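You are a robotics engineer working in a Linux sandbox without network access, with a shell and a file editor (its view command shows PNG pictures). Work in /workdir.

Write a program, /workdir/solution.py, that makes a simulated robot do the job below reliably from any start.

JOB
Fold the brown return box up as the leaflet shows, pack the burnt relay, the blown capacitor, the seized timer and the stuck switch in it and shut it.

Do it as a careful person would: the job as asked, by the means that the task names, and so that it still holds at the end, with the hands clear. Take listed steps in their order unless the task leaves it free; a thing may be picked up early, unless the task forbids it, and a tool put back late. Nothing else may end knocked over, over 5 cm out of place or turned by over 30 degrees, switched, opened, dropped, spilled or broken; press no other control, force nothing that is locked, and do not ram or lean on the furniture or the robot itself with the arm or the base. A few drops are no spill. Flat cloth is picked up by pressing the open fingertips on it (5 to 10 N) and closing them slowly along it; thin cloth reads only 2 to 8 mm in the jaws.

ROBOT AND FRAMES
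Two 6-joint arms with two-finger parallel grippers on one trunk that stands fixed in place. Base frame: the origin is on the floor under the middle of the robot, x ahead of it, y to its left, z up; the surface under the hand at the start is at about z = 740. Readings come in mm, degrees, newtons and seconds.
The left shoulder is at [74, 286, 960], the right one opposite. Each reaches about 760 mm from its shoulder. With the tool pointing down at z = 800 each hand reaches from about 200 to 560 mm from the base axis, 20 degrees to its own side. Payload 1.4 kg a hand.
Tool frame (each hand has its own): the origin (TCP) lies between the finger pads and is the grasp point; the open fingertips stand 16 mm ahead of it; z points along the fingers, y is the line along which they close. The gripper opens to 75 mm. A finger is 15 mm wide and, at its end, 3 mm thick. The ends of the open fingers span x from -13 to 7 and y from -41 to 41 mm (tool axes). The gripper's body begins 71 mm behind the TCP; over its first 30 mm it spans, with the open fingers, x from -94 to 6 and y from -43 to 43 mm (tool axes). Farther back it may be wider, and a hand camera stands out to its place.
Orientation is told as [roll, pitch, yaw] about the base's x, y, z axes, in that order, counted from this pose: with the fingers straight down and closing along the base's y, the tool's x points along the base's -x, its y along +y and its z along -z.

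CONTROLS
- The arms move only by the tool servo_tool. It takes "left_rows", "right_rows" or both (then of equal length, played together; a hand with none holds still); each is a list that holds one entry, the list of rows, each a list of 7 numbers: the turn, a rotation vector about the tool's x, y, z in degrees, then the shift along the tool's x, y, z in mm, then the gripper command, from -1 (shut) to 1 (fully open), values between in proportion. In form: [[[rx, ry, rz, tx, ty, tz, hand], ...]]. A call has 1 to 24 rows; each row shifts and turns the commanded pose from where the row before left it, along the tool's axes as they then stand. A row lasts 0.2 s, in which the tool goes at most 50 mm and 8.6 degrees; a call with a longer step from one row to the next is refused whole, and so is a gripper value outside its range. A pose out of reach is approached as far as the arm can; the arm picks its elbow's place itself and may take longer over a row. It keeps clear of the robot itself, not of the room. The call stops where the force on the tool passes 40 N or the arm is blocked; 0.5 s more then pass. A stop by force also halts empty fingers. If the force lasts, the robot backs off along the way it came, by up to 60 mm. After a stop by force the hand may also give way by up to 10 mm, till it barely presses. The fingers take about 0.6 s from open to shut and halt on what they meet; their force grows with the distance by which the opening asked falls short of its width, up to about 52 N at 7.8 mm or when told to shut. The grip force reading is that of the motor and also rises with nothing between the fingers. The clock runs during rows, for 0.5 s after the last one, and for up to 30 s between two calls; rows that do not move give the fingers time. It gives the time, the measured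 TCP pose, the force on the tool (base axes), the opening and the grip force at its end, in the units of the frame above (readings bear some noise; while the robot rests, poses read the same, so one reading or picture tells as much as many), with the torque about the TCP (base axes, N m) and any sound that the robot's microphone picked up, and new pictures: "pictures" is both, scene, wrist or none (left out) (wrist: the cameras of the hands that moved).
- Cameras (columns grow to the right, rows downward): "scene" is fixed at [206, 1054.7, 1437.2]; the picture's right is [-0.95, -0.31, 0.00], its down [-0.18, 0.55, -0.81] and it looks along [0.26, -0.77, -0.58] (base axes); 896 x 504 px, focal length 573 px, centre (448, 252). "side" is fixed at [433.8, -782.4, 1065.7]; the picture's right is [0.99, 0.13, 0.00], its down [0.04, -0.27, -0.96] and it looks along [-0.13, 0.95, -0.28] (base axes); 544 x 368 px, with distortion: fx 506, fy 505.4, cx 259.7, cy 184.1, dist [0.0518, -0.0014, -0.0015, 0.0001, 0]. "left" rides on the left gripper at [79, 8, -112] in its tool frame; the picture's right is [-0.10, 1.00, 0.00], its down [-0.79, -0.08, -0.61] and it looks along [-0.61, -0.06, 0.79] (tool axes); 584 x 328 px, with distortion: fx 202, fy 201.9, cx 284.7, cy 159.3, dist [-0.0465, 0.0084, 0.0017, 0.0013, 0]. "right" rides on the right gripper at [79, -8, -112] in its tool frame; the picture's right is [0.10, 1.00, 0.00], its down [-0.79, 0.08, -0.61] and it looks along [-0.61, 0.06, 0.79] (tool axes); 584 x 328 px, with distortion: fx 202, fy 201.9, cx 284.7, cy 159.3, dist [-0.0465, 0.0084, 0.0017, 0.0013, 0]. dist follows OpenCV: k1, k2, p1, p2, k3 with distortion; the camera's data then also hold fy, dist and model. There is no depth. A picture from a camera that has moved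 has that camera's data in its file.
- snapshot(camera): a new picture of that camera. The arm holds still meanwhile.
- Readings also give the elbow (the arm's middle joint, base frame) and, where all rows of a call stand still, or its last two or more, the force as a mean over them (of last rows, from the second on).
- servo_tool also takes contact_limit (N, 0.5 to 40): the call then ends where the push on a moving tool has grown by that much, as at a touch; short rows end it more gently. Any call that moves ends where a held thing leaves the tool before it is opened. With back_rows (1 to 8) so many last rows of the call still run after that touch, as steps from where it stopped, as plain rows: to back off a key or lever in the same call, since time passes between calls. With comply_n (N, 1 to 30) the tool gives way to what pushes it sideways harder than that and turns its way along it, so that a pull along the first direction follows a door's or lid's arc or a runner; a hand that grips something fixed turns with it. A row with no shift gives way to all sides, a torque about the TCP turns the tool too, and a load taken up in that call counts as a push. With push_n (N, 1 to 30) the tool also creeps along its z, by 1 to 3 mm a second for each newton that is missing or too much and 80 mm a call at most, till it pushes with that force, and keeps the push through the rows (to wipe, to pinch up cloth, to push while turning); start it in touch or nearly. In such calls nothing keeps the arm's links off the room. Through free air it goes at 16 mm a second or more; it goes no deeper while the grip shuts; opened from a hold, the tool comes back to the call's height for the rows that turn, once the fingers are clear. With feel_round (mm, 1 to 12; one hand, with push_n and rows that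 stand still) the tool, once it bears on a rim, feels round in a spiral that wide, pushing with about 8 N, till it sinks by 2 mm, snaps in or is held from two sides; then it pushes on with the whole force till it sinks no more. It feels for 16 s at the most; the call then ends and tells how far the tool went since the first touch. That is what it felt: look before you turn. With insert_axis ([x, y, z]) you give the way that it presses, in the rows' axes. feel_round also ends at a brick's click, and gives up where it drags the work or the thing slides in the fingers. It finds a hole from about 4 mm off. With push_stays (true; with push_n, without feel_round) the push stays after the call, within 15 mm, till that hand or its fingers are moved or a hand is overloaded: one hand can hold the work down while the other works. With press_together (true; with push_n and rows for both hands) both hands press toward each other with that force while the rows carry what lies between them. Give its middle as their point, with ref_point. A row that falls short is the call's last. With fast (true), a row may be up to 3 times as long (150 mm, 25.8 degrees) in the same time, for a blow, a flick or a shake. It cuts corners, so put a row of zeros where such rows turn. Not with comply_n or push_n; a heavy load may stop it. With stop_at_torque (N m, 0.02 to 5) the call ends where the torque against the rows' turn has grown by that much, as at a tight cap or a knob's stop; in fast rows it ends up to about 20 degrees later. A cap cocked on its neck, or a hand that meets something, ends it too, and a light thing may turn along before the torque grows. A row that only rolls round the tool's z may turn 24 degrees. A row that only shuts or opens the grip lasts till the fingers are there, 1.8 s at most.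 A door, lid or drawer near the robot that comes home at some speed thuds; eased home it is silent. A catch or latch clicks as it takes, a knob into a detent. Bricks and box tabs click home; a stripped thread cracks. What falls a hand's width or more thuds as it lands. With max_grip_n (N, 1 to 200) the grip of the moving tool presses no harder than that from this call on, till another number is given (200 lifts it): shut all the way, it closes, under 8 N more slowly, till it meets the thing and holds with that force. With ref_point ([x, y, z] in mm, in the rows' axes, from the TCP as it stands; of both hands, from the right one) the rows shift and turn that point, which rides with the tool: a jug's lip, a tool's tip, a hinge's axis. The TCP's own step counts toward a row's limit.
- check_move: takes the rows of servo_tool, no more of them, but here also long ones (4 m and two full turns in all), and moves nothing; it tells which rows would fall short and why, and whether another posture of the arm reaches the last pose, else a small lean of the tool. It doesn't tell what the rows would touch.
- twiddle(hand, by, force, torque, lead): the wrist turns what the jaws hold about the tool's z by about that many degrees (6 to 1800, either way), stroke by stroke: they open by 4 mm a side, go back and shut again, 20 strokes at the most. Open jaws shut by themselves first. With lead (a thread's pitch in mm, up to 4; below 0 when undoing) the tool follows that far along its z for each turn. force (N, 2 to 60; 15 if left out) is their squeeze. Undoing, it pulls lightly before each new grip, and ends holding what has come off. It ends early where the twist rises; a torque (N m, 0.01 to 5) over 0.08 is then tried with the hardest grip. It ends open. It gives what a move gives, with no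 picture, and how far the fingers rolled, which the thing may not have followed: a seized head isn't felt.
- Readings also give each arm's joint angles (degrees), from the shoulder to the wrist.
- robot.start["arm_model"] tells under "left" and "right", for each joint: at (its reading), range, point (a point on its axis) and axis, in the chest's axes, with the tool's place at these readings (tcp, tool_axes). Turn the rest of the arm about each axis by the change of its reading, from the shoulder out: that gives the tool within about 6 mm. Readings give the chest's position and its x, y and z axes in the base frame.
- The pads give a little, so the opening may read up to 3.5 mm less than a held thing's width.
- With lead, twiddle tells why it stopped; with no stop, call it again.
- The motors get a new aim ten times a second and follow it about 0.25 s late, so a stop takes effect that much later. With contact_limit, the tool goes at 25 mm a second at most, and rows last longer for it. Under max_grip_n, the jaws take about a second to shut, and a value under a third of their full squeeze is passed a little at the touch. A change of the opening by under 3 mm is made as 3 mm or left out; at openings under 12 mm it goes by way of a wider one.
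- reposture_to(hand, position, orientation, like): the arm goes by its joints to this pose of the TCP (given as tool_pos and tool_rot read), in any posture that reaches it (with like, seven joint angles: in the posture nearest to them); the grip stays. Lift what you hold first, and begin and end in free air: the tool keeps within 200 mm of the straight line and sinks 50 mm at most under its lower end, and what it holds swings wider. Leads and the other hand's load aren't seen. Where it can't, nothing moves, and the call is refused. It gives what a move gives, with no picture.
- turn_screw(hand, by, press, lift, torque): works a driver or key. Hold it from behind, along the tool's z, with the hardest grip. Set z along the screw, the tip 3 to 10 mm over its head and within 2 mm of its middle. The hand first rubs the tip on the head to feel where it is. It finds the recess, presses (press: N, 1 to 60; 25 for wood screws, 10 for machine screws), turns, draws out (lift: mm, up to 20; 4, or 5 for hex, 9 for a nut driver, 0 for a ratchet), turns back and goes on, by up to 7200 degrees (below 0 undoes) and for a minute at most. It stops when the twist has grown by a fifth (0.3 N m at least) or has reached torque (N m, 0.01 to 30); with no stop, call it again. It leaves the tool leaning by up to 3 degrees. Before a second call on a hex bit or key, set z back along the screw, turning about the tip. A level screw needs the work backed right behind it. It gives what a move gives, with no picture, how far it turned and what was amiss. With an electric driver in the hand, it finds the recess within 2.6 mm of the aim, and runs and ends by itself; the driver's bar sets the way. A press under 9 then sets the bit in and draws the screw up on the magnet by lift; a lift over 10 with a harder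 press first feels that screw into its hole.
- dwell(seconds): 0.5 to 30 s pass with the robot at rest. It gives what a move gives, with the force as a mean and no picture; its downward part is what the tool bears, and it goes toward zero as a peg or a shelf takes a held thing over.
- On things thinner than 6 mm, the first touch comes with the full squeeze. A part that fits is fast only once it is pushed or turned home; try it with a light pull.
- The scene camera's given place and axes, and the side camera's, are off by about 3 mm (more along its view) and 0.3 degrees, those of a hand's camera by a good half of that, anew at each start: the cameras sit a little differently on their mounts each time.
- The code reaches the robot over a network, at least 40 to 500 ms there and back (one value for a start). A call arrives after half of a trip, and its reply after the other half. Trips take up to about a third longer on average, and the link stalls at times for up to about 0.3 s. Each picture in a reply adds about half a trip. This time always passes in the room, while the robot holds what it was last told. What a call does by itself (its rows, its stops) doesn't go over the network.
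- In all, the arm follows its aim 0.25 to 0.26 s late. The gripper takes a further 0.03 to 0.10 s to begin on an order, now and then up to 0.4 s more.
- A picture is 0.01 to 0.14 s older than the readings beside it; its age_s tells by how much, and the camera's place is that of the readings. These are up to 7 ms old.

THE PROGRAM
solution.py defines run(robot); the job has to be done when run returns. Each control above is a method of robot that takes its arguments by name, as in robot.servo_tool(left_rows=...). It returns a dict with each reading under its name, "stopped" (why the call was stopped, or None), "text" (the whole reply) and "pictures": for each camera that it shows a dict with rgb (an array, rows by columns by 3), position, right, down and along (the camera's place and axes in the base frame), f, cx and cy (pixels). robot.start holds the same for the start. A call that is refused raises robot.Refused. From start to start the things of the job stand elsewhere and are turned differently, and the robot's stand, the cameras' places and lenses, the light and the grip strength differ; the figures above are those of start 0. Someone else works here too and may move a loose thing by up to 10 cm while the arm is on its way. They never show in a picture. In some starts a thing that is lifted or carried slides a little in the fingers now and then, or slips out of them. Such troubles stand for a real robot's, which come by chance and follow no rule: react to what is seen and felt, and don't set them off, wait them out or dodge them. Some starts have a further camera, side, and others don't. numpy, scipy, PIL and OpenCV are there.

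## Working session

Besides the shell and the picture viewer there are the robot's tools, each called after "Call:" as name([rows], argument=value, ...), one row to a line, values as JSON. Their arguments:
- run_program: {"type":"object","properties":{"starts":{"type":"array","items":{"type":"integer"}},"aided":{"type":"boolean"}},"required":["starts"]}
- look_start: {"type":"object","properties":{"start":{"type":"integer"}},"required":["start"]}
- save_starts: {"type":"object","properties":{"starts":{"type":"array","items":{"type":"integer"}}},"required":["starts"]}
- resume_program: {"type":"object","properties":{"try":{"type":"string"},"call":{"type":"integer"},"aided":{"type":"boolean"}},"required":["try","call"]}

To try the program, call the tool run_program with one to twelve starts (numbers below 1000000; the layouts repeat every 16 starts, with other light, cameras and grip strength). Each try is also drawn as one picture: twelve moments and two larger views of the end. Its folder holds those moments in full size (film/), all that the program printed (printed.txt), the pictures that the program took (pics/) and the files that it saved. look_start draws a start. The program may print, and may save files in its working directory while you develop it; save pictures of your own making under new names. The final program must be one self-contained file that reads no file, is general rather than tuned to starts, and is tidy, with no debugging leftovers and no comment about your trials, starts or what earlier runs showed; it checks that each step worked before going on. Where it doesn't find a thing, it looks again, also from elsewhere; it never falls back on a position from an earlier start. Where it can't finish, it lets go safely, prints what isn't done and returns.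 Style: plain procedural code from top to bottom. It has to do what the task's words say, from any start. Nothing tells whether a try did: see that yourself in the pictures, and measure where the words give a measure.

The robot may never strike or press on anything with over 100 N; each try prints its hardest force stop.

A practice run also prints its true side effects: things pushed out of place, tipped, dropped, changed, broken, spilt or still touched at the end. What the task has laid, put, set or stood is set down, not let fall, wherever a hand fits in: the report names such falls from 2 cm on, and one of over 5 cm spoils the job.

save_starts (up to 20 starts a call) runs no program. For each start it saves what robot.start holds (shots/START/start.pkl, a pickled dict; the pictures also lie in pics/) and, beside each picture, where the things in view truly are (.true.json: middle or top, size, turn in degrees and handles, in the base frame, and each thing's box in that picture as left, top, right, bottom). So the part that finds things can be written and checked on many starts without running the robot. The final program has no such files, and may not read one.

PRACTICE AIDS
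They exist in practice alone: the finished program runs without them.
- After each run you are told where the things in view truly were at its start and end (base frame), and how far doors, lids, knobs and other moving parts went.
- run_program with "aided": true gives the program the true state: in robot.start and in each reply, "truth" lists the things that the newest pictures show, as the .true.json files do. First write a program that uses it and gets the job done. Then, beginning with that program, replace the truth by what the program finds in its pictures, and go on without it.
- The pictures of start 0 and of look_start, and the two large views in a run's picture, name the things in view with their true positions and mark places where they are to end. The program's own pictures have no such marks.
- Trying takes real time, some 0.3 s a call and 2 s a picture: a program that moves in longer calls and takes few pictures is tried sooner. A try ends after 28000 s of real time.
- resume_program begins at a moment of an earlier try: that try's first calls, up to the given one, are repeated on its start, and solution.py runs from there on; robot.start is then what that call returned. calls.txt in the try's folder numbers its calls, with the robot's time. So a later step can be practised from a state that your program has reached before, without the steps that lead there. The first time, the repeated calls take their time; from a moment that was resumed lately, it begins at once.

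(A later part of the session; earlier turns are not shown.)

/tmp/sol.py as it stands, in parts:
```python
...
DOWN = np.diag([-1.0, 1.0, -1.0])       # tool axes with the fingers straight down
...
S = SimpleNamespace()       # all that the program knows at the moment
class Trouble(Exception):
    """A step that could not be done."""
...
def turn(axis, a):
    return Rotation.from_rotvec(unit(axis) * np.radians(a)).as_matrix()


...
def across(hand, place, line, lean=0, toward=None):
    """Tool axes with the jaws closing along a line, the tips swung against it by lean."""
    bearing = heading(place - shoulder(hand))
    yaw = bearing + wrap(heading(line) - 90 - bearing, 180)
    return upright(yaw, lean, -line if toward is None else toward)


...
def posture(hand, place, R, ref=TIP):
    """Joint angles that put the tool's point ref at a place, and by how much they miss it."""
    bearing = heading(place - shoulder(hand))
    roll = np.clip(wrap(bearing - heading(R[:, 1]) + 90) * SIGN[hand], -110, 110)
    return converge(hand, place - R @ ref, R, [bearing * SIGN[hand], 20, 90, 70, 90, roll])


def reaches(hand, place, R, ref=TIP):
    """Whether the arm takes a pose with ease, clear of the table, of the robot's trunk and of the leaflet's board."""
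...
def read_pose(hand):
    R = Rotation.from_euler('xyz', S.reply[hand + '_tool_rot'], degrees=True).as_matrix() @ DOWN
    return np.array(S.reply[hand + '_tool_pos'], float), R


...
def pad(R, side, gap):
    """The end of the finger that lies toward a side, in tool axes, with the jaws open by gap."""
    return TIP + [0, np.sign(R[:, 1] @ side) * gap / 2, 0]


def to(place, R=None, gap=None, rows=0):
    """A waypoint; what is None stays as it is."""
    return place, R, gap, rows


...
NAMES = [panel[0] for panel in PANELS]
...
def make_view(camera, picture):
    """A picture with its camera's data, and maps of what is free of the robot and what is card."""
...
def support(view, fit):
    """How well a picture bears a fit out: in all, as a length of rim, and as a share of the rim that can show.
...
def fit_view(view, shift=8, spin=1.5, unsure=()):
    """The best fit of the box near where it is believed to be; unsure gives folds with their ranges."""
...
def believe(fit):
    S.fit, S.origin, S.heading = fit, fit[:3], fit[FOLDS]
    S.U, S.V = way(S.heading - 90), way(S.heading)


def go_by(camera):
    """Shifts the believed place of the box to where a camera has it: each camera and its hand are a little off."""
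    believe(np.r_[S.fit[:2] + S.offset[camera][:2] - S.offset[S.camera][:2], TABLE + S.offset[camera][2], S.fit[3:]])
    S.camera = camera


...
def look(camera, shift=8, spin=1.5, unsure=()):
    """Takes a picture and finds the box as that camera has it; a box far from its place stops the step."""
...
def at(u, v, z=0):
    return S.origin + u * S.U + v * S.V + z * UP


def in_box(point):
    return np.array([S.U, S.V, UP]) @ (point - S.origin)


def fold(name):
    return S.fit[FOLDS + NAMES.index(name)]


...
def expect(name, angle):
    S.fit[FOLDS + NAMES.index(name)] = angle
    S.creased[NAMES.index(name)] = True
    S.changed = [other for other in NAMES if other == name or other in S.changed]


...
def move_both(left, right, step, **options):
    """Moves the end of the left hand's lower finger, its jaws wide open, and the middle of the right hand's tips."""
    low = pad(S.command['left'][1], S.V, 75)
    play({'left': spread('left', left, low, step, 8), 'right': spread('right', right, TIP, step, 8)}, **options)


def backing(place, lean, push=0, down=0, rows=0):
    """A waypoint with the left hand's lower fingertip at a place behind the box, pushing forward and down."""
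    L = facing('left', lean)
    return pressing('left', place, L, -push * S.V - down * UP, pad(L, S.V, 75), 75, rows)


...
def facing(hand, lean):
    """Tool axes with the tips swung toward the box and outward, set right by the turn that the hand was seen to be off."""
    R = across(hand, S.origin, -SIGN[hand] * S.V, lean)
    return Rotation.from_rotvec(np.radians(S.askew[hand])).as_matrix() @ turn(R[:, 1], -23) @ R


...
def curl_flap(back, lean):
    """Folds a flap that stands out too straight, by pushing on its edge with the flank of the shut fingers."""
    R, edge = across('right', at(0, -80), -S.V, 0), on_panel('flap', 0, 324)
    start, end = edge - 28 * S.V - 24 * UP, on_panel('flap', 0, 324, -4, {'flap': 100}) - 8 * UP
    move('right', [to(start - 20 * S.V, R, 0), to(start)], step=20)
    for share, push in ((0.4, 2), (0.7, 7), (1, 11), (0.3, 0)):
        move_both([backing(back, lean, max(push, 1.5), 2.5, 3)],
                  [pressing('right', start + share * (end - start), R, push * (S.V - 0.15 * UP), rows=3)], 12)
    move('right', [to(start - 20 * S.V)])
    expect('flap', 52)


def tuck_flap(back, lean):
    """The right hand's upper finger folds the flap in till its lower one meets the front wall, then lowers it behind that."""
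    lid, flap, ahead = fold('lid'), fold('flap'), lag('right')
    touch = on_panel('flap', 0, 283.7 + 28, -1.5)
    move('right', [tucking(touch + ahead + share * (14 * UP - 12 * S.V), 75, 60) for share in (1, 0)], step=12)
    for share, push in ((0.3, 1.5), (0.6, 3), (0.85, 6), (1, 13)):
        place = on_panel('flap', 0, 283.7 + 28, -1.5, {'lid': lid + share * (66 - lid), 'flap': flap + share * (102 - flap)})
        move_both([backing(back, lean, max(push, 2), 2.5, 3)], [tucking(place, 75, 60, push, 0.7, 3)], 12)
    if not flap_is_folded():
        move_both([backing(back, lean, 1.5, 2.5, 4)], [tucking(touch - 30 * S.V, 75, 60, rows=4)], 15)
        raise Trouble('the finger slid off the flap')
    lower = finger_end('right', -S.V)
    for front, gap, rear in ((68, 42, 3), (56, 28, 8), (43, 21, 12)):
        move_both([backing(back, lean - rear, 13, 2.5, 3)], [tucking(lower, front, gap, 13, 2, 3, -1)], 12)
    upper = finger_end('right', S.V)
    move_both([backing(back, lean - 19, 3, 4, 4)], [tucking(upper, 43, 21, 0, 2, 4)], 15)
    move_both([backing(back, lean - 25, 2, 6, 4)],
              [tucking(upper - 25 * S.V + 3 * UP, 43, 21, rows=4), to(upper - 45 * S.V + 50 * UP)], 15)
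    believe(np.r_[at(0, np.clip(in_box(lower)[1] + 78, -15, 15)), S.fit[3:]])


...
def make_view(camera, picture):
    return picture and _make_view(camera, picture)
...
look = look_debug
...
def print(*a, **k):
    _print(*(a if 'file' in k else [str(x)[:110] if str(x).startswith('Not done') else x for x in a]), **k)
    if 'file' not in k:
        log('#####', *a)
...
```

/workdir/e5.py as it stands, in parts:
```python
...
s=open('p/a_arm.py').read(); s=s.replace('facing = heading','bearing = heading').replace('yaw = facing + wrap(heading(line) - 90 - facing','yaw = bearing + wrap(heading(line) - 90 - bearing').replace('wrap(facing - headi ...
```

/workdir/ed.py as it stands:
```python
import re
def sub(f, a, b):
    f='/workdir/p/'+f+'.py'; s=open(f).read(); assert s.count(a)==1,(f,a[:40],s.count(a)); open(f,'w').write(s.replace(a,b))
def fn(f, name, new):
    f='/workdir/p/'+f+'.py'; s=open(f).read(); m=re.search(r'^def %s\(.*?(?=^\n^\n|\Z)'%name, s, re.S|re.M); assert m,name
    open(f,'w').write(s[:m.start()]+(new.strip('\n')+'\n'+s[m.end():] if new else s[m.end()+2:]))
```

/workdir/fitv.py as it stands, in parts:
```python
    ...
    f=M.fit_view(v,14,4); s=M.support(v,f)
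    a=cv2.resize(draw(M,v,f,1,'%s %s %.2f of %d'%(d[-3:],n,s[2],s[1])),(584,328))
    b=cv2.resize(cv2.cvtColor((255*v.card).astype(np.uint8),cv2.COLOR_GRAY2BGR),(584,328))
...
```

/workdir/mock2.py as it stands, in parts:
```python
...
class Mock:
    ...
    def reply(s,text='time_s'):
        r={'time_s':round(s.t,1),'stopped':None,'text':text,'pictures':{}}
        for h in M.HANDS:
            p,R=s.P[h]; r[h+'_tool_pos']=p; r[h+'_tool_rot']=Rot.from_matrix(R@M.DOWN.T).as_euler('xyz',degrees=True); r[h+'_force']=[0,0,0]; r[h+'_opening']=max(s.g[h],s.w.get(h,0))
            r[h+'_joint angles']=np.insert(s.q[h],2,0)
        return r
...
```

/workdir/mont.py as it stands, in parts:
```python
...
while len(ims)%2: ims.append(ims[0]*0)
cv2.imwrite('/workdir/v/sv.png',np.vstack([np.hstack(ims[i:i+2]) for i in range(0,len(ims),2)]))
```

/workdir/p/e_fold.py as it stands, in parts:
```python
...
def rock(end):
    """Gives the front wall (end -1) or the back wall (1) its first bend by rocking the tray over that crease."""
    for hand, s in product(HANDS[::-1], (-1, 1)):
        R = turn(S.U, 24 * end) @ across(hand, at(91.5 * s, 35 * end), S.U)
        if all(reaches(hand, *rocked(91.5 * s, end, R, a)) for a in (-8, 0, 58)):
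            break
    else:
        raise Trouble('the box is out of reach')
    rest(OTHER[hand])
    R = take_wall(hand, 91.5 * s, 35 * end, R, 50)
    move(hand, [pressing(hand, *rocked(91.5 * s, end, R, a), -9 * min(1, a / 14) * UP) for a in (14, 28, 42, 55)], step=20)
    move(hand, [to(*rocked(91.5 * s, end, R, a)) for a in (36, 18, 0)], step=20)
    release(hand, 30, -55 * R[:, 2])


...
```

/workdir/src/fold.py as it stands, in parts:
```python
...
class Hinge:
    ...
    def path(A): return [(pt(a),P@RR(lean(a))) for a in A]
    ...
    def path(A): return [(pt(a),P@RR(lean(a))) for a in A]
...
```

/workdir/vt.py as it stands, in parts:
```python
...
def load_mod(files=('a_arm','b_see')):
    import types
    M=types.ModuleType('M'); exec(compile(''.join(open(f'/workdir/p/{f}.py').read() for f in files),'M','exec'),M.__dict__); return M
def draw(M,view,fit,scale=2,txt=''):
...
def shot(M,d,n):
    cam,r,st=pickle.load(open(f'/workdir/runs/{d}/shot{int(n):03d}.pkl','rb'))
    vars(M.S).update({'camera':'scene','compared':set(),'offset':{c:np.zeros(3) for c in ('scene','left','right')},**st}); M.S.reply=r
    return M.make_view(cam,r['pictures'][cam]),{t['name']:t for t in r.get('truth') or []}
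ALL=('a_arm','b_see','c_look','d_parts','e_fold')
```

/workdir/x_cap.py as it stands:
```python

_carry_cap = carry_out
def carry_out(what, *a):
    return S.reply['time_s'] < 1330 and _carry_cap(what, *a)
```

```bash
cd /workdir; cat vt.py; cat > t41.py <<'EOF'
import sys
from vt import *
M=load_mod(ALL); S=M.S
ims=[]
for d,n,tr in (('070',441,(90,63,51)),('070',443,(90,61,51)),('070',462,(88,73,26)),('070',464,(85,72,26)),('070',466,(84,67,26)),('070',474,(73,58,65)),('070',480,(84,70,65)),('069',440,(90,64,51)),('069',458,(89,74,22)),('068',440,(90,65,51))):
    v,T=shot(M,d+'_start187',n)
    M.go_by(v.camera)
    out=[]
    for uns in ([('lid', 38, 84), ('flap', 0, 76)],[('lid', 38, 84), ('flap', 0, 76),('back wall',74,90)]):
        f=M.fit_view(v,8,1.5,uns); s=M.support(v,f)
        out.append('%s m%.1f %.2f'%([round(f[M.FOLDS+M.NAMES.index(k)]) for k in ('back wall','lid','flap')],s[0],s[2]))
    print(d,n,tr,out)
    ims.append(cv2.resize(draw(M,v,f,1,'%s %s %.2f of %d'%(d[-3:],n,s[2],s[1])),(584,328)))
cv2.imwrite('v/sv.png',np.vstack([np.hstack(ims[i:i+2]) for i in range(0,6,2)]))
EOF
python3 t41.py
```

```text
import numpy as np, cv2, pickle, time
def load_mod(files=('a_arm','b_see')):
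    import types
    M=types.ModuleType('M'); exec(compile(''.join(open(f'/workdir/p/{f}.py').read() for f in files),'M','exec'),M.__dict__); return M
def draw(M,view,fit,scale=2,txt=''):
    im=cv2.resize(cv2.cvtColor(view.rgb,cv2.COLOR_RGB2BGR),None,fx=scale,fy=scale,interpolation=cv2.INTER_CUBIC)
    m=cv2.resize(view.free,None,fx=scale,fy=scale)<0.5; im[m,1]=np.minimum(255,im[m,1].astype(int)+25)
    e=M.visible_edges(view,fit)
    if len(e.rim):
        s=M.edge_strength(view,e,1).max(1)
        for p,r,k in zip(M.project(view,e.points),e.rim,s):
            c=((0,255,0) if r else (255,255,0)) if k>0.3 else ((0,0,255) if r else (255,0,255))
            cv2.circle(im,tuple(np.round((p+0.5)*scale-0.5).astype(int)),1,c,-1)
    cv2.putText(im,txt,(4,im.shape[0]-8),cv2.FONT_HERSHEY_SIMPLEX,0.45,(255,255,255),1,cv2.LINE_AA)
    return im
np.set_printoptions(precision=1,suppress=True,linewidth=200)
def shot(M,d,n):
    cam,r,st=pickle.load(open(f'/workdir/runs/{d}/shot{int(n):03d}.pkl','rb'))
    vars(M.S).update({'camera':'scene','compared':set(),'offset':{c:np.zeros(3) for c in ('scene','left','right')},**st}); M.S.reply=r
    return M.make_view(cam,r['pictures'][cam]),{t['name']:t for t in r.get('truth') or []}
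ALL=('a_arm','b_see','c_look','d_parts','e_fold')
070 441 (90, 63, 51) ['[87, 69, 44] m36.4 0.89', '[85, 71, 44] m36.0 0.88']
070 443 (90, 61, 51) ['[89, 65, 49] m37.9 0.91', '[87, 66, 49] m38.4 0.91']
070 462 (88, 73, 26) ['[89, 72, 24] m36.8 0.94', '[90, 72, 24] m37.0 0.95']
070 464 (85, 72, 26) ['[88, 72, 18] m30.8 0.87', '[86, 74, 18] m31.9 0.88']
070 466 (84, 67, 26) ['[89, 61, 41] m32.6 0.81', '[88, 62, 41] m33.2 0.82']
070 474 (73, 58, 65) ['[85, 48, 60] m32.7 0.86', '[79, 53, 61] m35.3 0.88']
070 480 (84, 70, 65) ['[89, 67, 65] m35.5 0.86', '[87, 69, 64] m35.2 0.87']
069 440 (90, 64, 51) ['[91, 65, 49] m43.0 0.98', '[91, 65, 48] m42.1 0.94']
069 458 (89, 74, 22) ['[90, 73, 21] m37.9 0.92', '[91, 73, 21] m37.8 0.92']
068 440 (90, 65, 51) ['[90, 67, 48] m40.8 0.97', '[89, 68, 47] m40.7 0.97']
```

View /workdir/v/sv.png

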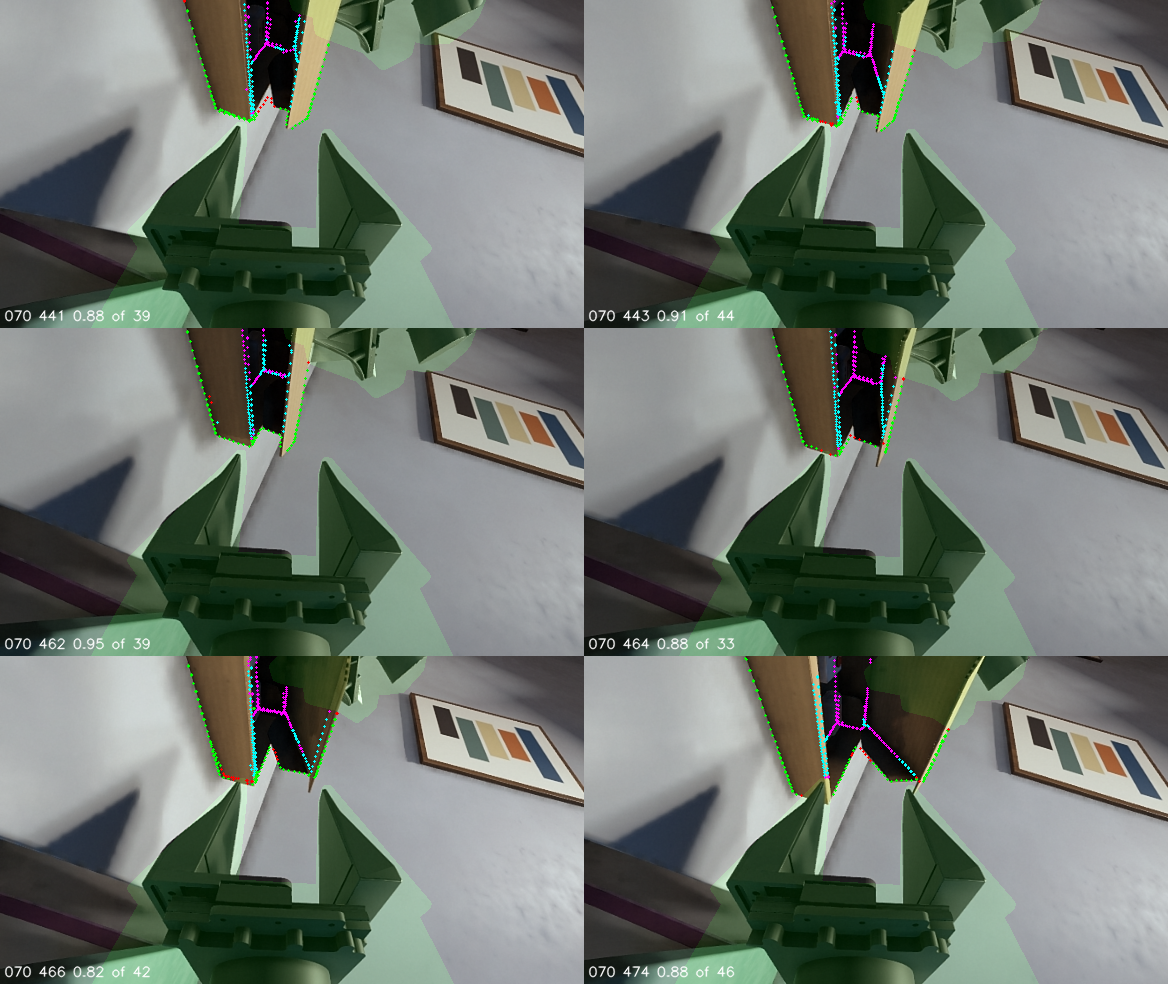

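```bash
cd /workdir; cat > t42.py <<'EOF'
import sys
from vt import *
M=load_mod(ALL); S=M.S
v,T=shot(M,'070_start187',441); M.go_by('right'); S.margin=10
p0,R0=M.read_pose('right')
print('axes in box',np.array([S.U,S.V,M.UP])@R0, 'cam',M.in_box(v.position))
loc=R0.T@(np.array(v.position)-p0); ax=[R0.T@np.array(a) for a in (v.right,v.down,v.along)]
from types import SimpleNamespace
ims=[]
for u,vv,z,lean in ((0,-140,135,75),(60,-140,135,75),(-60,-140,135,75),(-40,-120,125,75),(40,-120,125,75),(80,-130,125,75)):
    R=M.facing('right',lean); place=M.at(u,vv,z)-R@(M.pad(R,S.V,60)-M.TIP); p=place-R@M.TIP
    w=SimpleNamespace(**{**vars(v),'position':p+R@loc,'right':R@ax[0],'down':R@ax[1],'along':R@ax[2],'pivot':place})
    w.rgb=v.rgb*0+90; w.rgb[v.free<0.5]=20
    print(u,vv,z,M.reaches('right',place,R),M.posture('right',place,R)[0], M.in_box(w.position))
    ims.append(draw(M,w,S.fit,1,str((u,vv,z,lean))))
cv2.imwrite('v/sv.png',np.vstack([np.hstack(ims[i:i+2]) for i in range(0,6,2)]))
EOF
python3 t42.py
```

```text
axes in box [[-0.9  0.   0.4]
 [ 0.3  0.3  0.9]
 [-0.1  1.  -0.3]] cam [-115.2 -234.8  129.2]
0 -140 135 True [-35.1  46.6 102.8  63.8  19.7 -41.2] [-120.6 -237.8  127.4]
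60 -140 135 True [-30.3  51.6  90.4  58.8  17.6 -27.9] [ -60.6 -237.8  127.4]
-60 -140 135 False [-41.4  43.2 113.7  68.7  23.8 -54.4] [-180.6 -237.8  127.4]
-40 -120 125 True [-36.1  42.7 115.4  57.5  20.3 -43.6] [-160.6 -217.8  117.4]
40 -120 125 True [-29.1  47.6 101.1  48.3  17.2 -24. ] [ -80.6 -217.8  117.4]
80 -130 125 True [-27.8  53.2  89.2  50.5  16.8 -19.6] [ -40.6 -227.8  117.4]
```

View /workdir/v/sv.png

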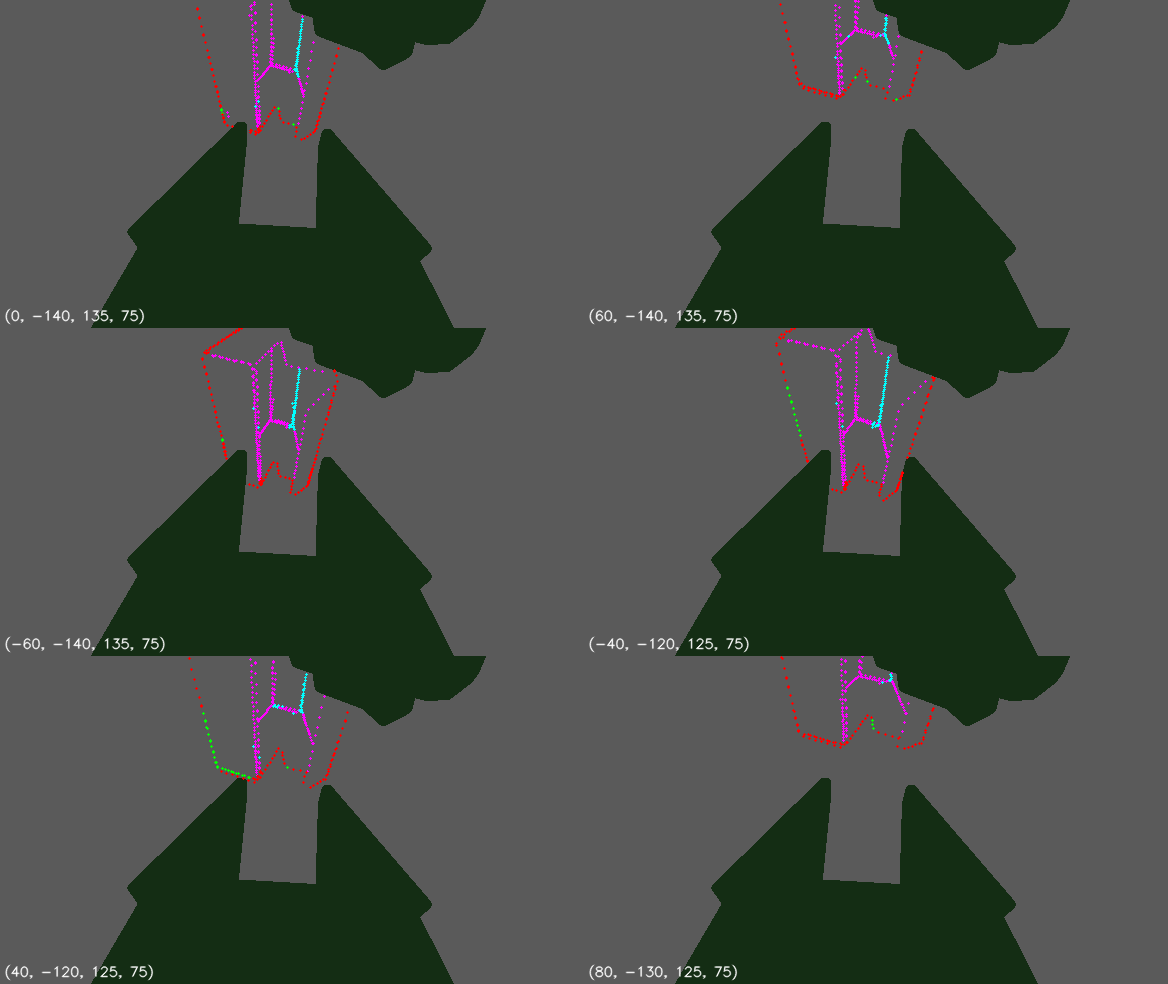

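```bash
cd /workdir; python3 - <<'EOF'
s=open('t42.py').read()
a=s.index('for u,vv,z,lean'); 
s=s[:a]+'''for u,vv,z,lean,sw in ((0,-140,75,45,0),(0,-140,90,55,0),(-20,-140,85,60,-5),(-30,-135,85,60,-10),(-20,-130,90,65,-10),(-30,-150,80,50,0)):
    R=M.across('right',S.origin,-S.V,lean); R=M.turn(R[:,1],sw)@R; place=M.at(u,vv,z); p=place-R@M.TIP
    q=M.posture('right',place,R)[0]
    S.reply=dict(S.reply); S.reply['right_tool_pos']=p; S.reply['right_tool_rot']=M.Rotation.from_matrix(R@M.DOWN.T).as_euler('xyz',degrees=True); S.reply['right_joint angles']=np.insert(q,2,0); S.reply['right_opening']=75
    pic={k:getattr(v,k) for k in ('rgb','f','fy','cx','cy','dist')}; pic.update({'position':p+R@loc,'right':R@ax[0],'down':R@ax[1],'along':R@ax[2]})
    w=M.make_view('right',pic)
    w.rgb=v.rgb*0+90; w.rgb[w.free<0.5]=20
    print(u,vv,z,M.reaches('right',place,R),q, M.in_box(w.position))
    ims.append(draw(M,w,S.fit,1,str((u,vv,z,lean,sw))))
cv2.imwrite('v/sv.png',np.vstack([np.hstack(ims[i:i+2]) for i in range(0,6,2)]))
'''
open('t42.py','w').write(s)
EOF
python3 t42.py
```

```text
axes in box [[-0.9  0.   0.4]
 [ 0.3  0.3  0.9]
 [-0.1  1.  -0.3]] cam [-115.2 -234.8  129.2]
0 -140 75 True [-22.1  43.   95.2  61.   48.5 -27.8] [ -79.1 -236.   160.7]
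0 -140 90 True [-24.9  48.5  88.9  72.   41.2 -36.8] [ -79.1 -249.5  157.7]
-20 -140 85 True [-28.8  46.6  97.9  67.9  36.1 -41. ] [-110.  -248.6  139.3]
-30 -135 85 True [-30.3  41.2 107.4  58.9  33.7 -37.7] [-130.2 -236.4  135.1]
-20 -130 90 True [-29.9  45.7 102.6  64.6  29.7 -41.3] [-120.2 -235.4  131.1]
-30 -150 80 True [-26.8  42.5  99.1  65.2  46.1 -36.1] [-109.1 -253.1  157. ]
```

View /workdir/v/sv.png

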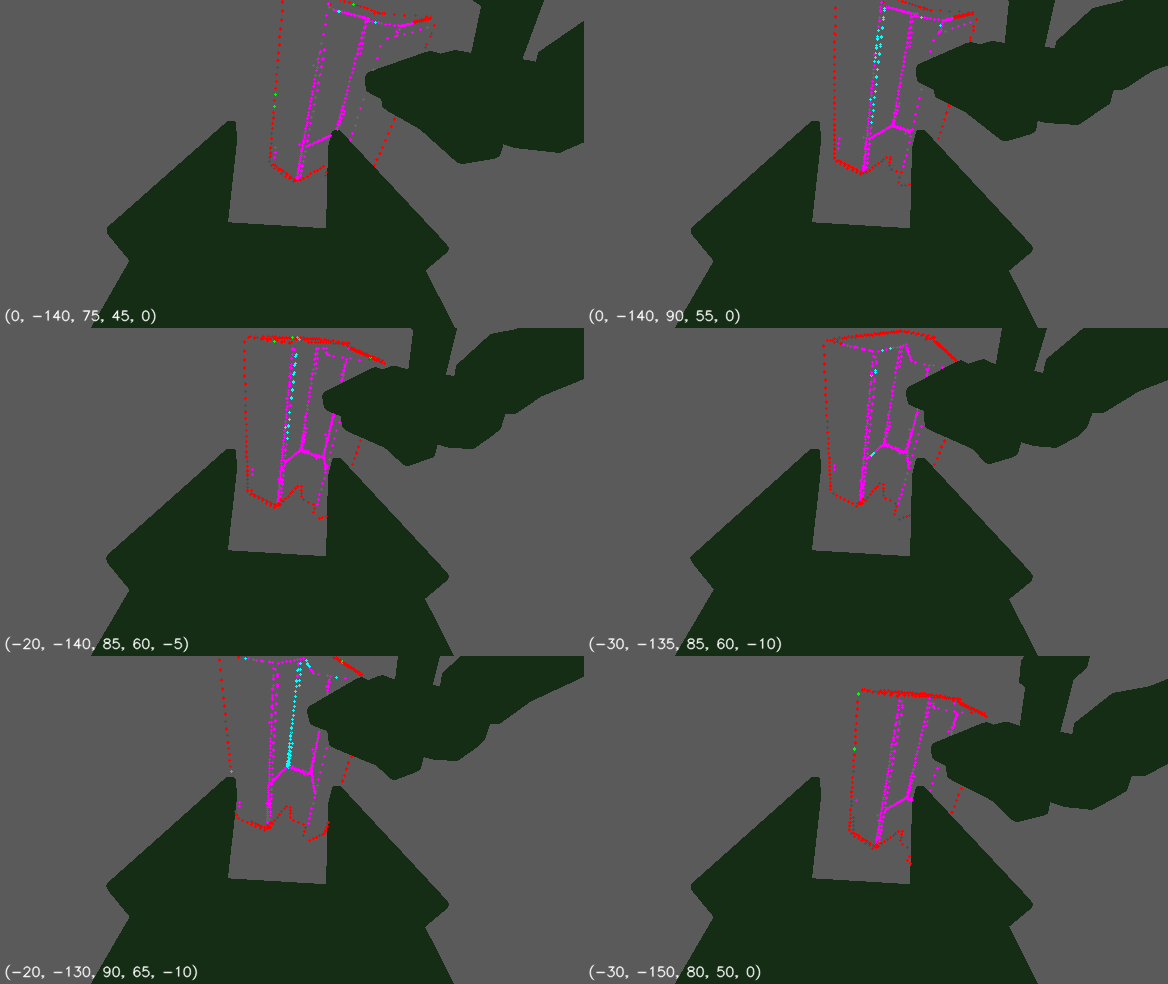

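```bash
cd /workdir; cat > x_sab.py <<'EOF'

_tip_lid = tip_lid
def tip_lid(back, lean):
    for l in (47, 41):
        for u, v, z, a, sw in ((-30, -135, 85, 60, -10), (-30, -140, 70, 65, -10), (-45, -130, 80, 65, -18), (-20, -150, 85, 55, 0)):
            R = across('right', S.origin, -S.V, a)
            move_both([backing(back, l, 1.5, 2.5, 3)], [to(at(u, v, z), turn(R[:, 1], sw) @ R, 75)], 25)
            expect('lid', 63)
            fit = S.fit.copy()
            look('right', unsure=[('lid', 38, 84), ('flap', 0, 76)])
            believe(fit)
    return _tip_lid(back, 41)
EOF
python3 build.py 064_start187:17 tries=1 extra=x_sab.py
```

```text
resume 064_start187 call 432 t 806.2
2130 lines
```

Call:
resume_program(try="064_start187", call=432, aided=true)

```text
start 187: the program ran to its end; ended at 886 s after 44 calls; force stops 0; side effects: none; picture: runs/071_start187/film.png
truly, at the start (base frame, mm): brown return box middle [338.0, 290.0, 741.0], turned -108.0 degrees; burnt relay middle [219.0, 42.0, 750.0], turned 171.0 degrees; brown return box inside top [339.0, 290.0, 743.0], turned -108.0 degrees; blown capacitor middle [472.0, -237.0, 750.0], turned 168.0 degrees; seized timer middle [278.0, -219.0, 751.0], turned -40.0 degrees; stuck switch middle [384.0, 47.0, 750.0], turned -3.0 degrees; brown return box right side middle [302.0, 180.0, 741.0], turned to 0.0 degrees (shut 90.0, open 0.0); brown return box right back ear middle [403.0, 148.0, 741.0], turned to 0.0 degrees (shut 90.0, open 0.0); brown return box back wall middle [439.0, 258.0, 741.0], turned to -0.0 degrees (shut 90.0, open 0.0); brown return box right front ear middle [200.0, 213.0, 741.0], turned to -0.0 degrees (shut 90.0, open 0.0); brown return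 box front wall middle [237.0, 323.0, 741.0], turned to -0.0 degrees (shut 90.0, open 0.0); brown return box right lid wing middle [506.0, 125.0, 741.0], turned to 0.0 degrees (shut 90.0, open 0.0); brown return box wall top middle [210.0, 331.0, 741.0], turned to -0.0 degrees (shut 90.0, open 0.0); brown return box lid middle [535.0, 227.0, 741.0], turned to 0.0 degrees (shut 90.0, open 0.0); brown return box left side middle [373.0, 401.0, 741.0], turned to 0.0 degrees (shut 90.0, open 0.0); brown return box inner wall middle [184.0, 340.0, 741.0], turned to 0.0 degrees (shut 90.0, open 0.0)
truly, at the end (base frame, mm): brown return box inside top [387.0, -188.0, 743.0], turned -2.0 degrees; brown return box wall top middle [384.0, -269.0, 791.0], turned to 86.0 degrees (shut 90.0, open 0.0); brown return box front wall middle [384.0, -272.0, 766.0], turned to 89.4 degrees (shut 90.0, open 0.0); brown return box inner wall middle [384.0, -265.0, 767.0], turned to 93.2 degrees (shut 90.0, open 0.0); brown return box lid flap middle [384.0, -260.0, 764.0], turned to 84.8 degrees (shut 90.0, open 0.0); brown return box left side middle [295.0, -187.0, 766.0], turned to 90.9 degrees (shut 90.0, open 0.0); brown return box left lid wing middle [301.0, -183.0, 768.0], turned to 92.5 degrees (shut 90.0, open 0.0); brown return box lid middle [387.0, -183.0, 787.0], turned to 94.9 degrees (shut 90.0, open 0.0); brown return box left back ear middle [325.0, -110.0, 766.0], turned to 89.5 degrees (shut 90.0, open 0.0); brown return box right side middle [478.0, -193.0, 766.0], turned to 89.7 degrees (shut 90.0, open 0.0); brown return box back wall middle [389.0, -108.0, 766.0], turned to 87.6 degrees (shut 90.0, open 0.0)
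truly, parts that move: brown return box right side turns from 90 (shut) to 0 (open) degrees: 0 at the start, 0 to 89.7 on the way, 89.7 at the end; brown return box right back ear turns from 90 (shut) to 0 (open) degrees: 0 at the start, 0 to 90.8 on the way, 89.6 at the end; brown return box back wall turns from 90 (shut) to 0 (open) degrees: -0 at the start, -0 to 90.5 on the way, 87.6 at the end; brown return box right front ear turns from 90 (shut) to 0 (open) degrees: -0 at the start, -0 to -0 on the way, -0 at the end; brown return box front wall turns from 90 (shut) to 0 (open) degrees: -0 at the start, -0 to 90.5 on the way, 89.4 at the end; brown return box right lid wing turns from 90 (shut) to 0 (open) degrees: 0 at the start, 0 to 93.7 on the way, 93.2 at the end; brown return box wall top turns from 90 (shut) to 0 (open) degrees: -0 at the start, -0 to 86.1 on the way, 86 at the end; brown return box lid turns from 90 (shut) to 0 (open) degrees: 0 at the start, -0.3 to 94.9 on the way, 94.9 at the end
The box is folded, packed and shut.
17:432/74s  real 470
```

```bash
cd /workdir; ./sl | cut -c1-190
```

```text
===== 17 shut the lid after call 432
433 go_both r13 L(-1,355,57) e(-1,5,2) F(0,-1,1) o74 R(-2,-141,72) e(-2,-1,-3) F(0,-1,0) o27 
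434     stand_back>look right TRUE FL=52 LW=93 RW=94 box(388,-173,741,88 t0)
        FIT BW=28 LID=7 FL=49 LW=92 RW=93 box(380,-174,735,88) err(-3,1,1) off(-3,-20,-4) good 0.96 of 76 [8, 1.5, [('back wall', 10, 90), ('lid', -12, 80), ('flap', 0, 76)]]
435     stand_back>look left TRUE FL=52 LW=93 RW=94 box(388,-173,741,88 t0)
        FIT BW=28 LID=7 FL=49 LW=92 RW=93 box(384,-169,739,88) err(1,-2,-3) off(1,-15,0) good 0.67 of 30 
436 move_both r6 L(-5,267,45) e(-3,4,1) F(-1,1,1) o74 R(-6,-92,23) e(-3,-2,-3) F(0,0,0) o0 
437 move_both r18 L(-7,52,76) e(5,15,-12) F(-1,5,1) o74 R(-5,-84,28) e(1,-8,-5) F(-1,-3,0) o0 
438 move_both r4 L(-8,44,67) e(6,18,-13) F(-1,5,0) o74 R(-5,-85,28) e(1,-9,-5) F(0,-2,0) o0 
439 move_both r6 L(-8,44,66) e(6,-2,7) F(0,0,1) o74 R(-3,-139,46) e(0,0,0) F(-1,2,1) o0 
440 move_both r3 L(-8,47,67) e(6,-2,5) F(1,0,1) o74 R(-29,-136,81) e(1,-1,-4) F(1,-1,0) o75 
441     tip_lid>look right TRUE BW=90 LID=57 FL=51 LW=93 box(386,-173,741,89 t0)
        FIT BW=90 LID=60 FL=53 LW=92 RW=93 box(380,-171,736,89) err(-4,1,2) off(-3,-18,-4) good 0.84 of 46 [8, 1.5, [('lid', 38, 84), ('flap', 0, 76)]]
442 move_both r3 L(-8,48,67) e(6,-2,5) F(0,0,2) o74 R(-32,-141,68) e(-2,-1,-2) F(-1,1,1) o75 
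443     tip_lid>look right TRUE BW=90 LID=57 LW=93 FL=51 box(386,-173,741,89 t0)
        FIT BW=90 LID=60 FL=52 LW=92 RW=93 box(380,-171,737,89) err(-4,1,3) off(-3,-18,-4) good 0.85 of 45 [8, 1.5, [('lid', 38, 84), ('flap', 0, 76)]]
444 move_both r3 L(-8,48,67) e(6,-2,5) F(1,-1,2) o74 R(-47,-130,76) e(-2,0,-4) F(0,-1,0) o75 
445     tip_lid>look right TRUE BW=90 LID=57 LW=93 FL=51 box(386,-173,741,89 t0)
        FIT BW=90 LID=60 FL=52 LW=92 RW=93 box(381,-172,735,89) err(-4,1,3) off(-3,-18,-4) good 0.80 of 43 [8, 1.5, [('lid', 38, 84), ('flap', 0, 76)]]
446 move_both r3 L(-8,48,67) e(6,-2,5) F(0,1,2) o74 R(-21,-151,84) e(-1,-1,-1) F(-2,2,1) o75 
447     tip_lid>look right TRUE BW=90 LID=57 LW=93 FL=51 box(386,-173,741,89 t0)
        FIT BW=90 LID=59 FL=53 LW=92 RW=93 box(381,-171,734,88) err(-2,0,3) off(-3,-18,-4) good 0.85 of 63 [8, 1.5, [('lid', 38, 84), ('flap', 0, 76)]]
448 move_both r3 L(-9,46,65) e(5,0,5) F(0,3,1) o74 R(-32,-136,82) e(-2,-1,-3) F(1,-1,-1) o75 
449     tip_lid>look right TRUE BW=90 LID=62 FL=51 LW=93 box(386,-173,741,89 t0)
        FIT BW=90 LID=65 FL=52 LW=92 RW=93 box(382,-172,734,88) err(-2,1,3) off(-3,-18,-4) good 0.79 of 38 [8, 1.5, [('lid', 38, 84), ('flap', 0, 76)]]
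450 move_both r3 L(-9,46,65) e(5,0,5) F(-1,1,2) o74 R(-32,-141,68) e(-2,-1,-2) F(0,2,0) o75 
451     tip_lid>look right TRUE BW=90 LID=62 FL=51 LW=93 box(386,-173,741,90 t0)
        FIT BW=90 LID=64 FL=53 LW=92 RW=93 box(381,-172,737,88) err(-4,1,3) off(-3,-18,-4) good 0.89 of 47 [8, 1.5, [('lid', 38, 84), ('flap', 0, 76)]]
452 move_both r3 L(-9,46,65) e(5,0,5) F(0,1,0) o74 R(-47,-131,76) e(-2,-1,-4) F(1,-1,-1) o75 
453     tip_lid>look right TRUE BW=90 LID=62 FL=51 LW=93 box(386,-173,741,90 t0)
        FIT BW=90 LID=65 FL=51 LW=92 RW=93 box(382,-173,735,88) err(-3,1,3) off(-3,-18,-4) good 0.79 of 36 [8, 1.5, [('lid', 38, 84), ('flap', 0, 76)]]
454 move_both r3 L(-9,46,65) e(5,0,5) F(-1,1,0) o74 R(-21,-152,85) e(-1,-2,0) F(-2,2,1) o75 
455     tip_lid>look right TRUE BW=90 LID=62 FL=51 LW=93 box(386,-174,741,90 t0)
        FIT BW=90 LID=66 FL=50 LW=92 RW=93 box(381,-175,734,88) err(-1,1,3) off(-3,-18,-4) good 0.76 of 54 [8, 1.5, [('lid', 38, 84), ('flap', 0, 76)]]
456 move_both r4 L(-9,46,65) e(5,0,5) F(0,1,1) o74 R(-1,-150,106) e(-1,-1,-1) F(1,-2,0) o60 
457     tip_lid>look right TRUE BW=90 LID=62 FL=51 LW=93 RW=94 box(386,-174,741,90 t0)
        FIT BW=90 LID=64 FL=51 LW=92 RW=93 box(381,-169,736,88) err(-3,1,4) off(-3,-18,-4) good 0.89 of 41 [8, 1.5, [('lid', 38, 84), ('flap', 0, 76)]]
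458 tuck_flap r7 R(-1,-94,76) e(-2,-4,-2) F(0,-2,0) o60 
459 move_both r3 L(-8,45,66) e(3,2,1) F(0,3,2) o74 R(-1,-90,69) e(1,-4,2) F(0,-1,1) o60 
460 move_both r3 L(-10,44,66) e(1,6,-4) F(-3,4,1) o74 R(-2,-84,65) e(2,-5,2) F(0,-3,1) o60 
461 move_both r3 L(-10,43,67) e(3,21,-18) F(0,4,2) o75 R(-3,-76,61) e(5,-9,0) F(0,-6,3) o60 
462 move_both r5 L(-10,40,69) e(10,52,-54) F(1,10,2) o75 R(-3,-74,62) e(15,-23,-5) F(1,-9,2) o60 
463     flap_is_folded>flap_is_folded right TRUE FL=91 BW=90 LID=64 LW=93 box(386,-173,741,90 t0)
        FIT FLAP True [('back wall', 88), ('lid', 68), ('flap', 88)] (-1,2,-4) good 0.94 of 32
464 move_both r3 L(-11,39,68) e(8,56,-55) F(-2,11,3) o75 R(-6,-73,50) e(19,-26,-11) F(0,-8,1) o42 
465 move_both r3 L(-12,37,65) e(6,64,-57) F(-2,13,2) o75 R(-5,-74,43) e(24,-33,-15) F(0,-9,0) o28 
466 move_both r3 L(-12,36,63) e(5,69,-57) F(-2,14,3) o75 R(-3,-74,40) e(27,-40,-15) F(2,-13,1) o22 
467 move_both r6 L(-11,34,62) e(3,5,9) F(-4,4,2) o74 R(-2,-82,36) e(4,-5,1) F(0,-1,1) o21 
468 move_both r8 L(-9,24,58) e(9,-15,21) F(-1,2,2) o74 R(-7,-112,94) e(-3,-1,-3) F(1,0,0) o21 
469 go r7 R(-2,-66,97) e(-2,-1,0) F(-1,0,1) o24 
470 shut_lid r9 R(1,-65,48) e(3,1,13) F(-3,0,9) o24 
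471 move_both r7 L(-13,75,122) e(-2,-1,-6) F(2,-2,0) o74 R(1,-65,49) e(3,1,14) F(0,-1,9) o24 
472 shut_lid r9 R(-3,-96,108) e(-3,-1,-4) F(2,1,-1) o24 
473 go r24 L(-185,583,203) e(0,-5,9) F(2,2,0) o38 
474 lid_is_shut r7 R(-1,-214,91) e(-2,-1,0) F(-3,3,0) o75 
475     lid_is_shut>lid_is_shut right TRUE FL=85 LID=95 LW=92 RW=93 BW=88 box(387,-190,741,88 t0)
        FIT SHUT True BW=89 LID=91 FL=90 LW=92 RW=93 box(378,-192,735,85) err(-3,1,3) off(-3,-18,-4) good 0.97 of 48
476 go r10 R(-146,-241,193) e(-1,-1,-1) F(1,-2,1) o51 
##### The box is folded, packed and shut.
##### 17:432/74s  real 470
```

```bash
cd /workdir; cat > /tmp/e.py <<'EOF'
from ed import *
fn('e_fold', 'tip_lid', '''def tip_lid(back, lean):
    """Leans the left hand till its upper finger holds the lid at the angle for tucking the flap. Gives that lean."""
    R = across('right', S.origin, -S.V, 65)
    for _ in range(5):
        move_both([backing(back, lean, 1.5, 2.5, 3)], [to(at(-30, -140, 70), turn(R[:, 1], -10) @ R, 75)], 25)
        expect('lid', 65)
        look('right', unsure=[('lid', 38, 84), ('flap', 0, 76)])
        if abs(fold('lid') - 65) < 4:
            return lean
        lean += np.clip(fold('lid') - 65, -9, 9)
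    raise Trouble('the lid would not lean over')
''')
sub('e_fold', "for share in (1, 0)], step=12)", "for share in (2, 0)], step=12)")
sub('e_fold', "((0.4, 2), (0.7, 7), (1, 11), (0.3, 0))", "((0.4, 2), (0.7, 6), (0.9, 9), (0.3, 0))")
sub('e_fold', "{'lid': lid + share * (66 - lid), 'flap'", "{'lid': lid + share * (67 - lid), 'flap'")
EOF
python3 - <<'EOF'
import sys; sys.path.insert(0,'/workdir'); exec(open('/tmp/e.py').read())
EOF
python3 build.py out=/tmp/sol.py; (timeout 500 python3 mock2.py 2 soft 2>&1 | tail -6) & (timeout 500 python3 mock2.py 6 soft 2>&1 | tail -6); wait; rm -rf p_bak_1030; cp -r p p_bak_1120; python3 build.py tries=3 extra=x_cap.py pics=tuck_flap
```

```text
2119 lines
layout 2 [365. 168.  -3.] 4
   MOCK 325 ['slide', 'rest', 'go', 'move', 'play'] left 1 (0, 'e0 body233 board349', array([35., 59., 33., 73., 86., 34.]), array([467., -27., 905.]))
The box is folded, packed and shut.
0:0/0s 1:0/104s 2:50/55s 3:76/53s 4:102/79s 5:144/78s 6:186/30s 7:201/29s 8:216/29s 9:231/29s 10:246/93s 11:292/14s 12:301/45s 13:324/48s 14:349/42s 15:370/21s 16:380/84s 17:431/53s  real 18
time 887.3000000000018 calls 458 pics 93 pushes 1
layout 6 [305. 264. -19.] 4
   MOCK 332 ['slide', 'rest', 'go', 'move', 'play'] left 1 (0, 'e0 body233 board375', array([35., 59., 33., 73., 86., 34.]), array([467., -27., 905.]))
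The box is folded, packed and shut.
0:0/0s 1:0/111s 2:57/55s 3:83/53s 4:109/80s 5:151/77s 6:193/29s 7:208/29s 8:223/29s 9:238/29s 10:253/93s 11:299/14s 12:308/45s 13:331/48s 14:356/42s 15:377/21s 16:387/84s 17:438/53s  real 19
time 896.700000000002 calls 465 pics 95 pushes 2
2123 lines
```

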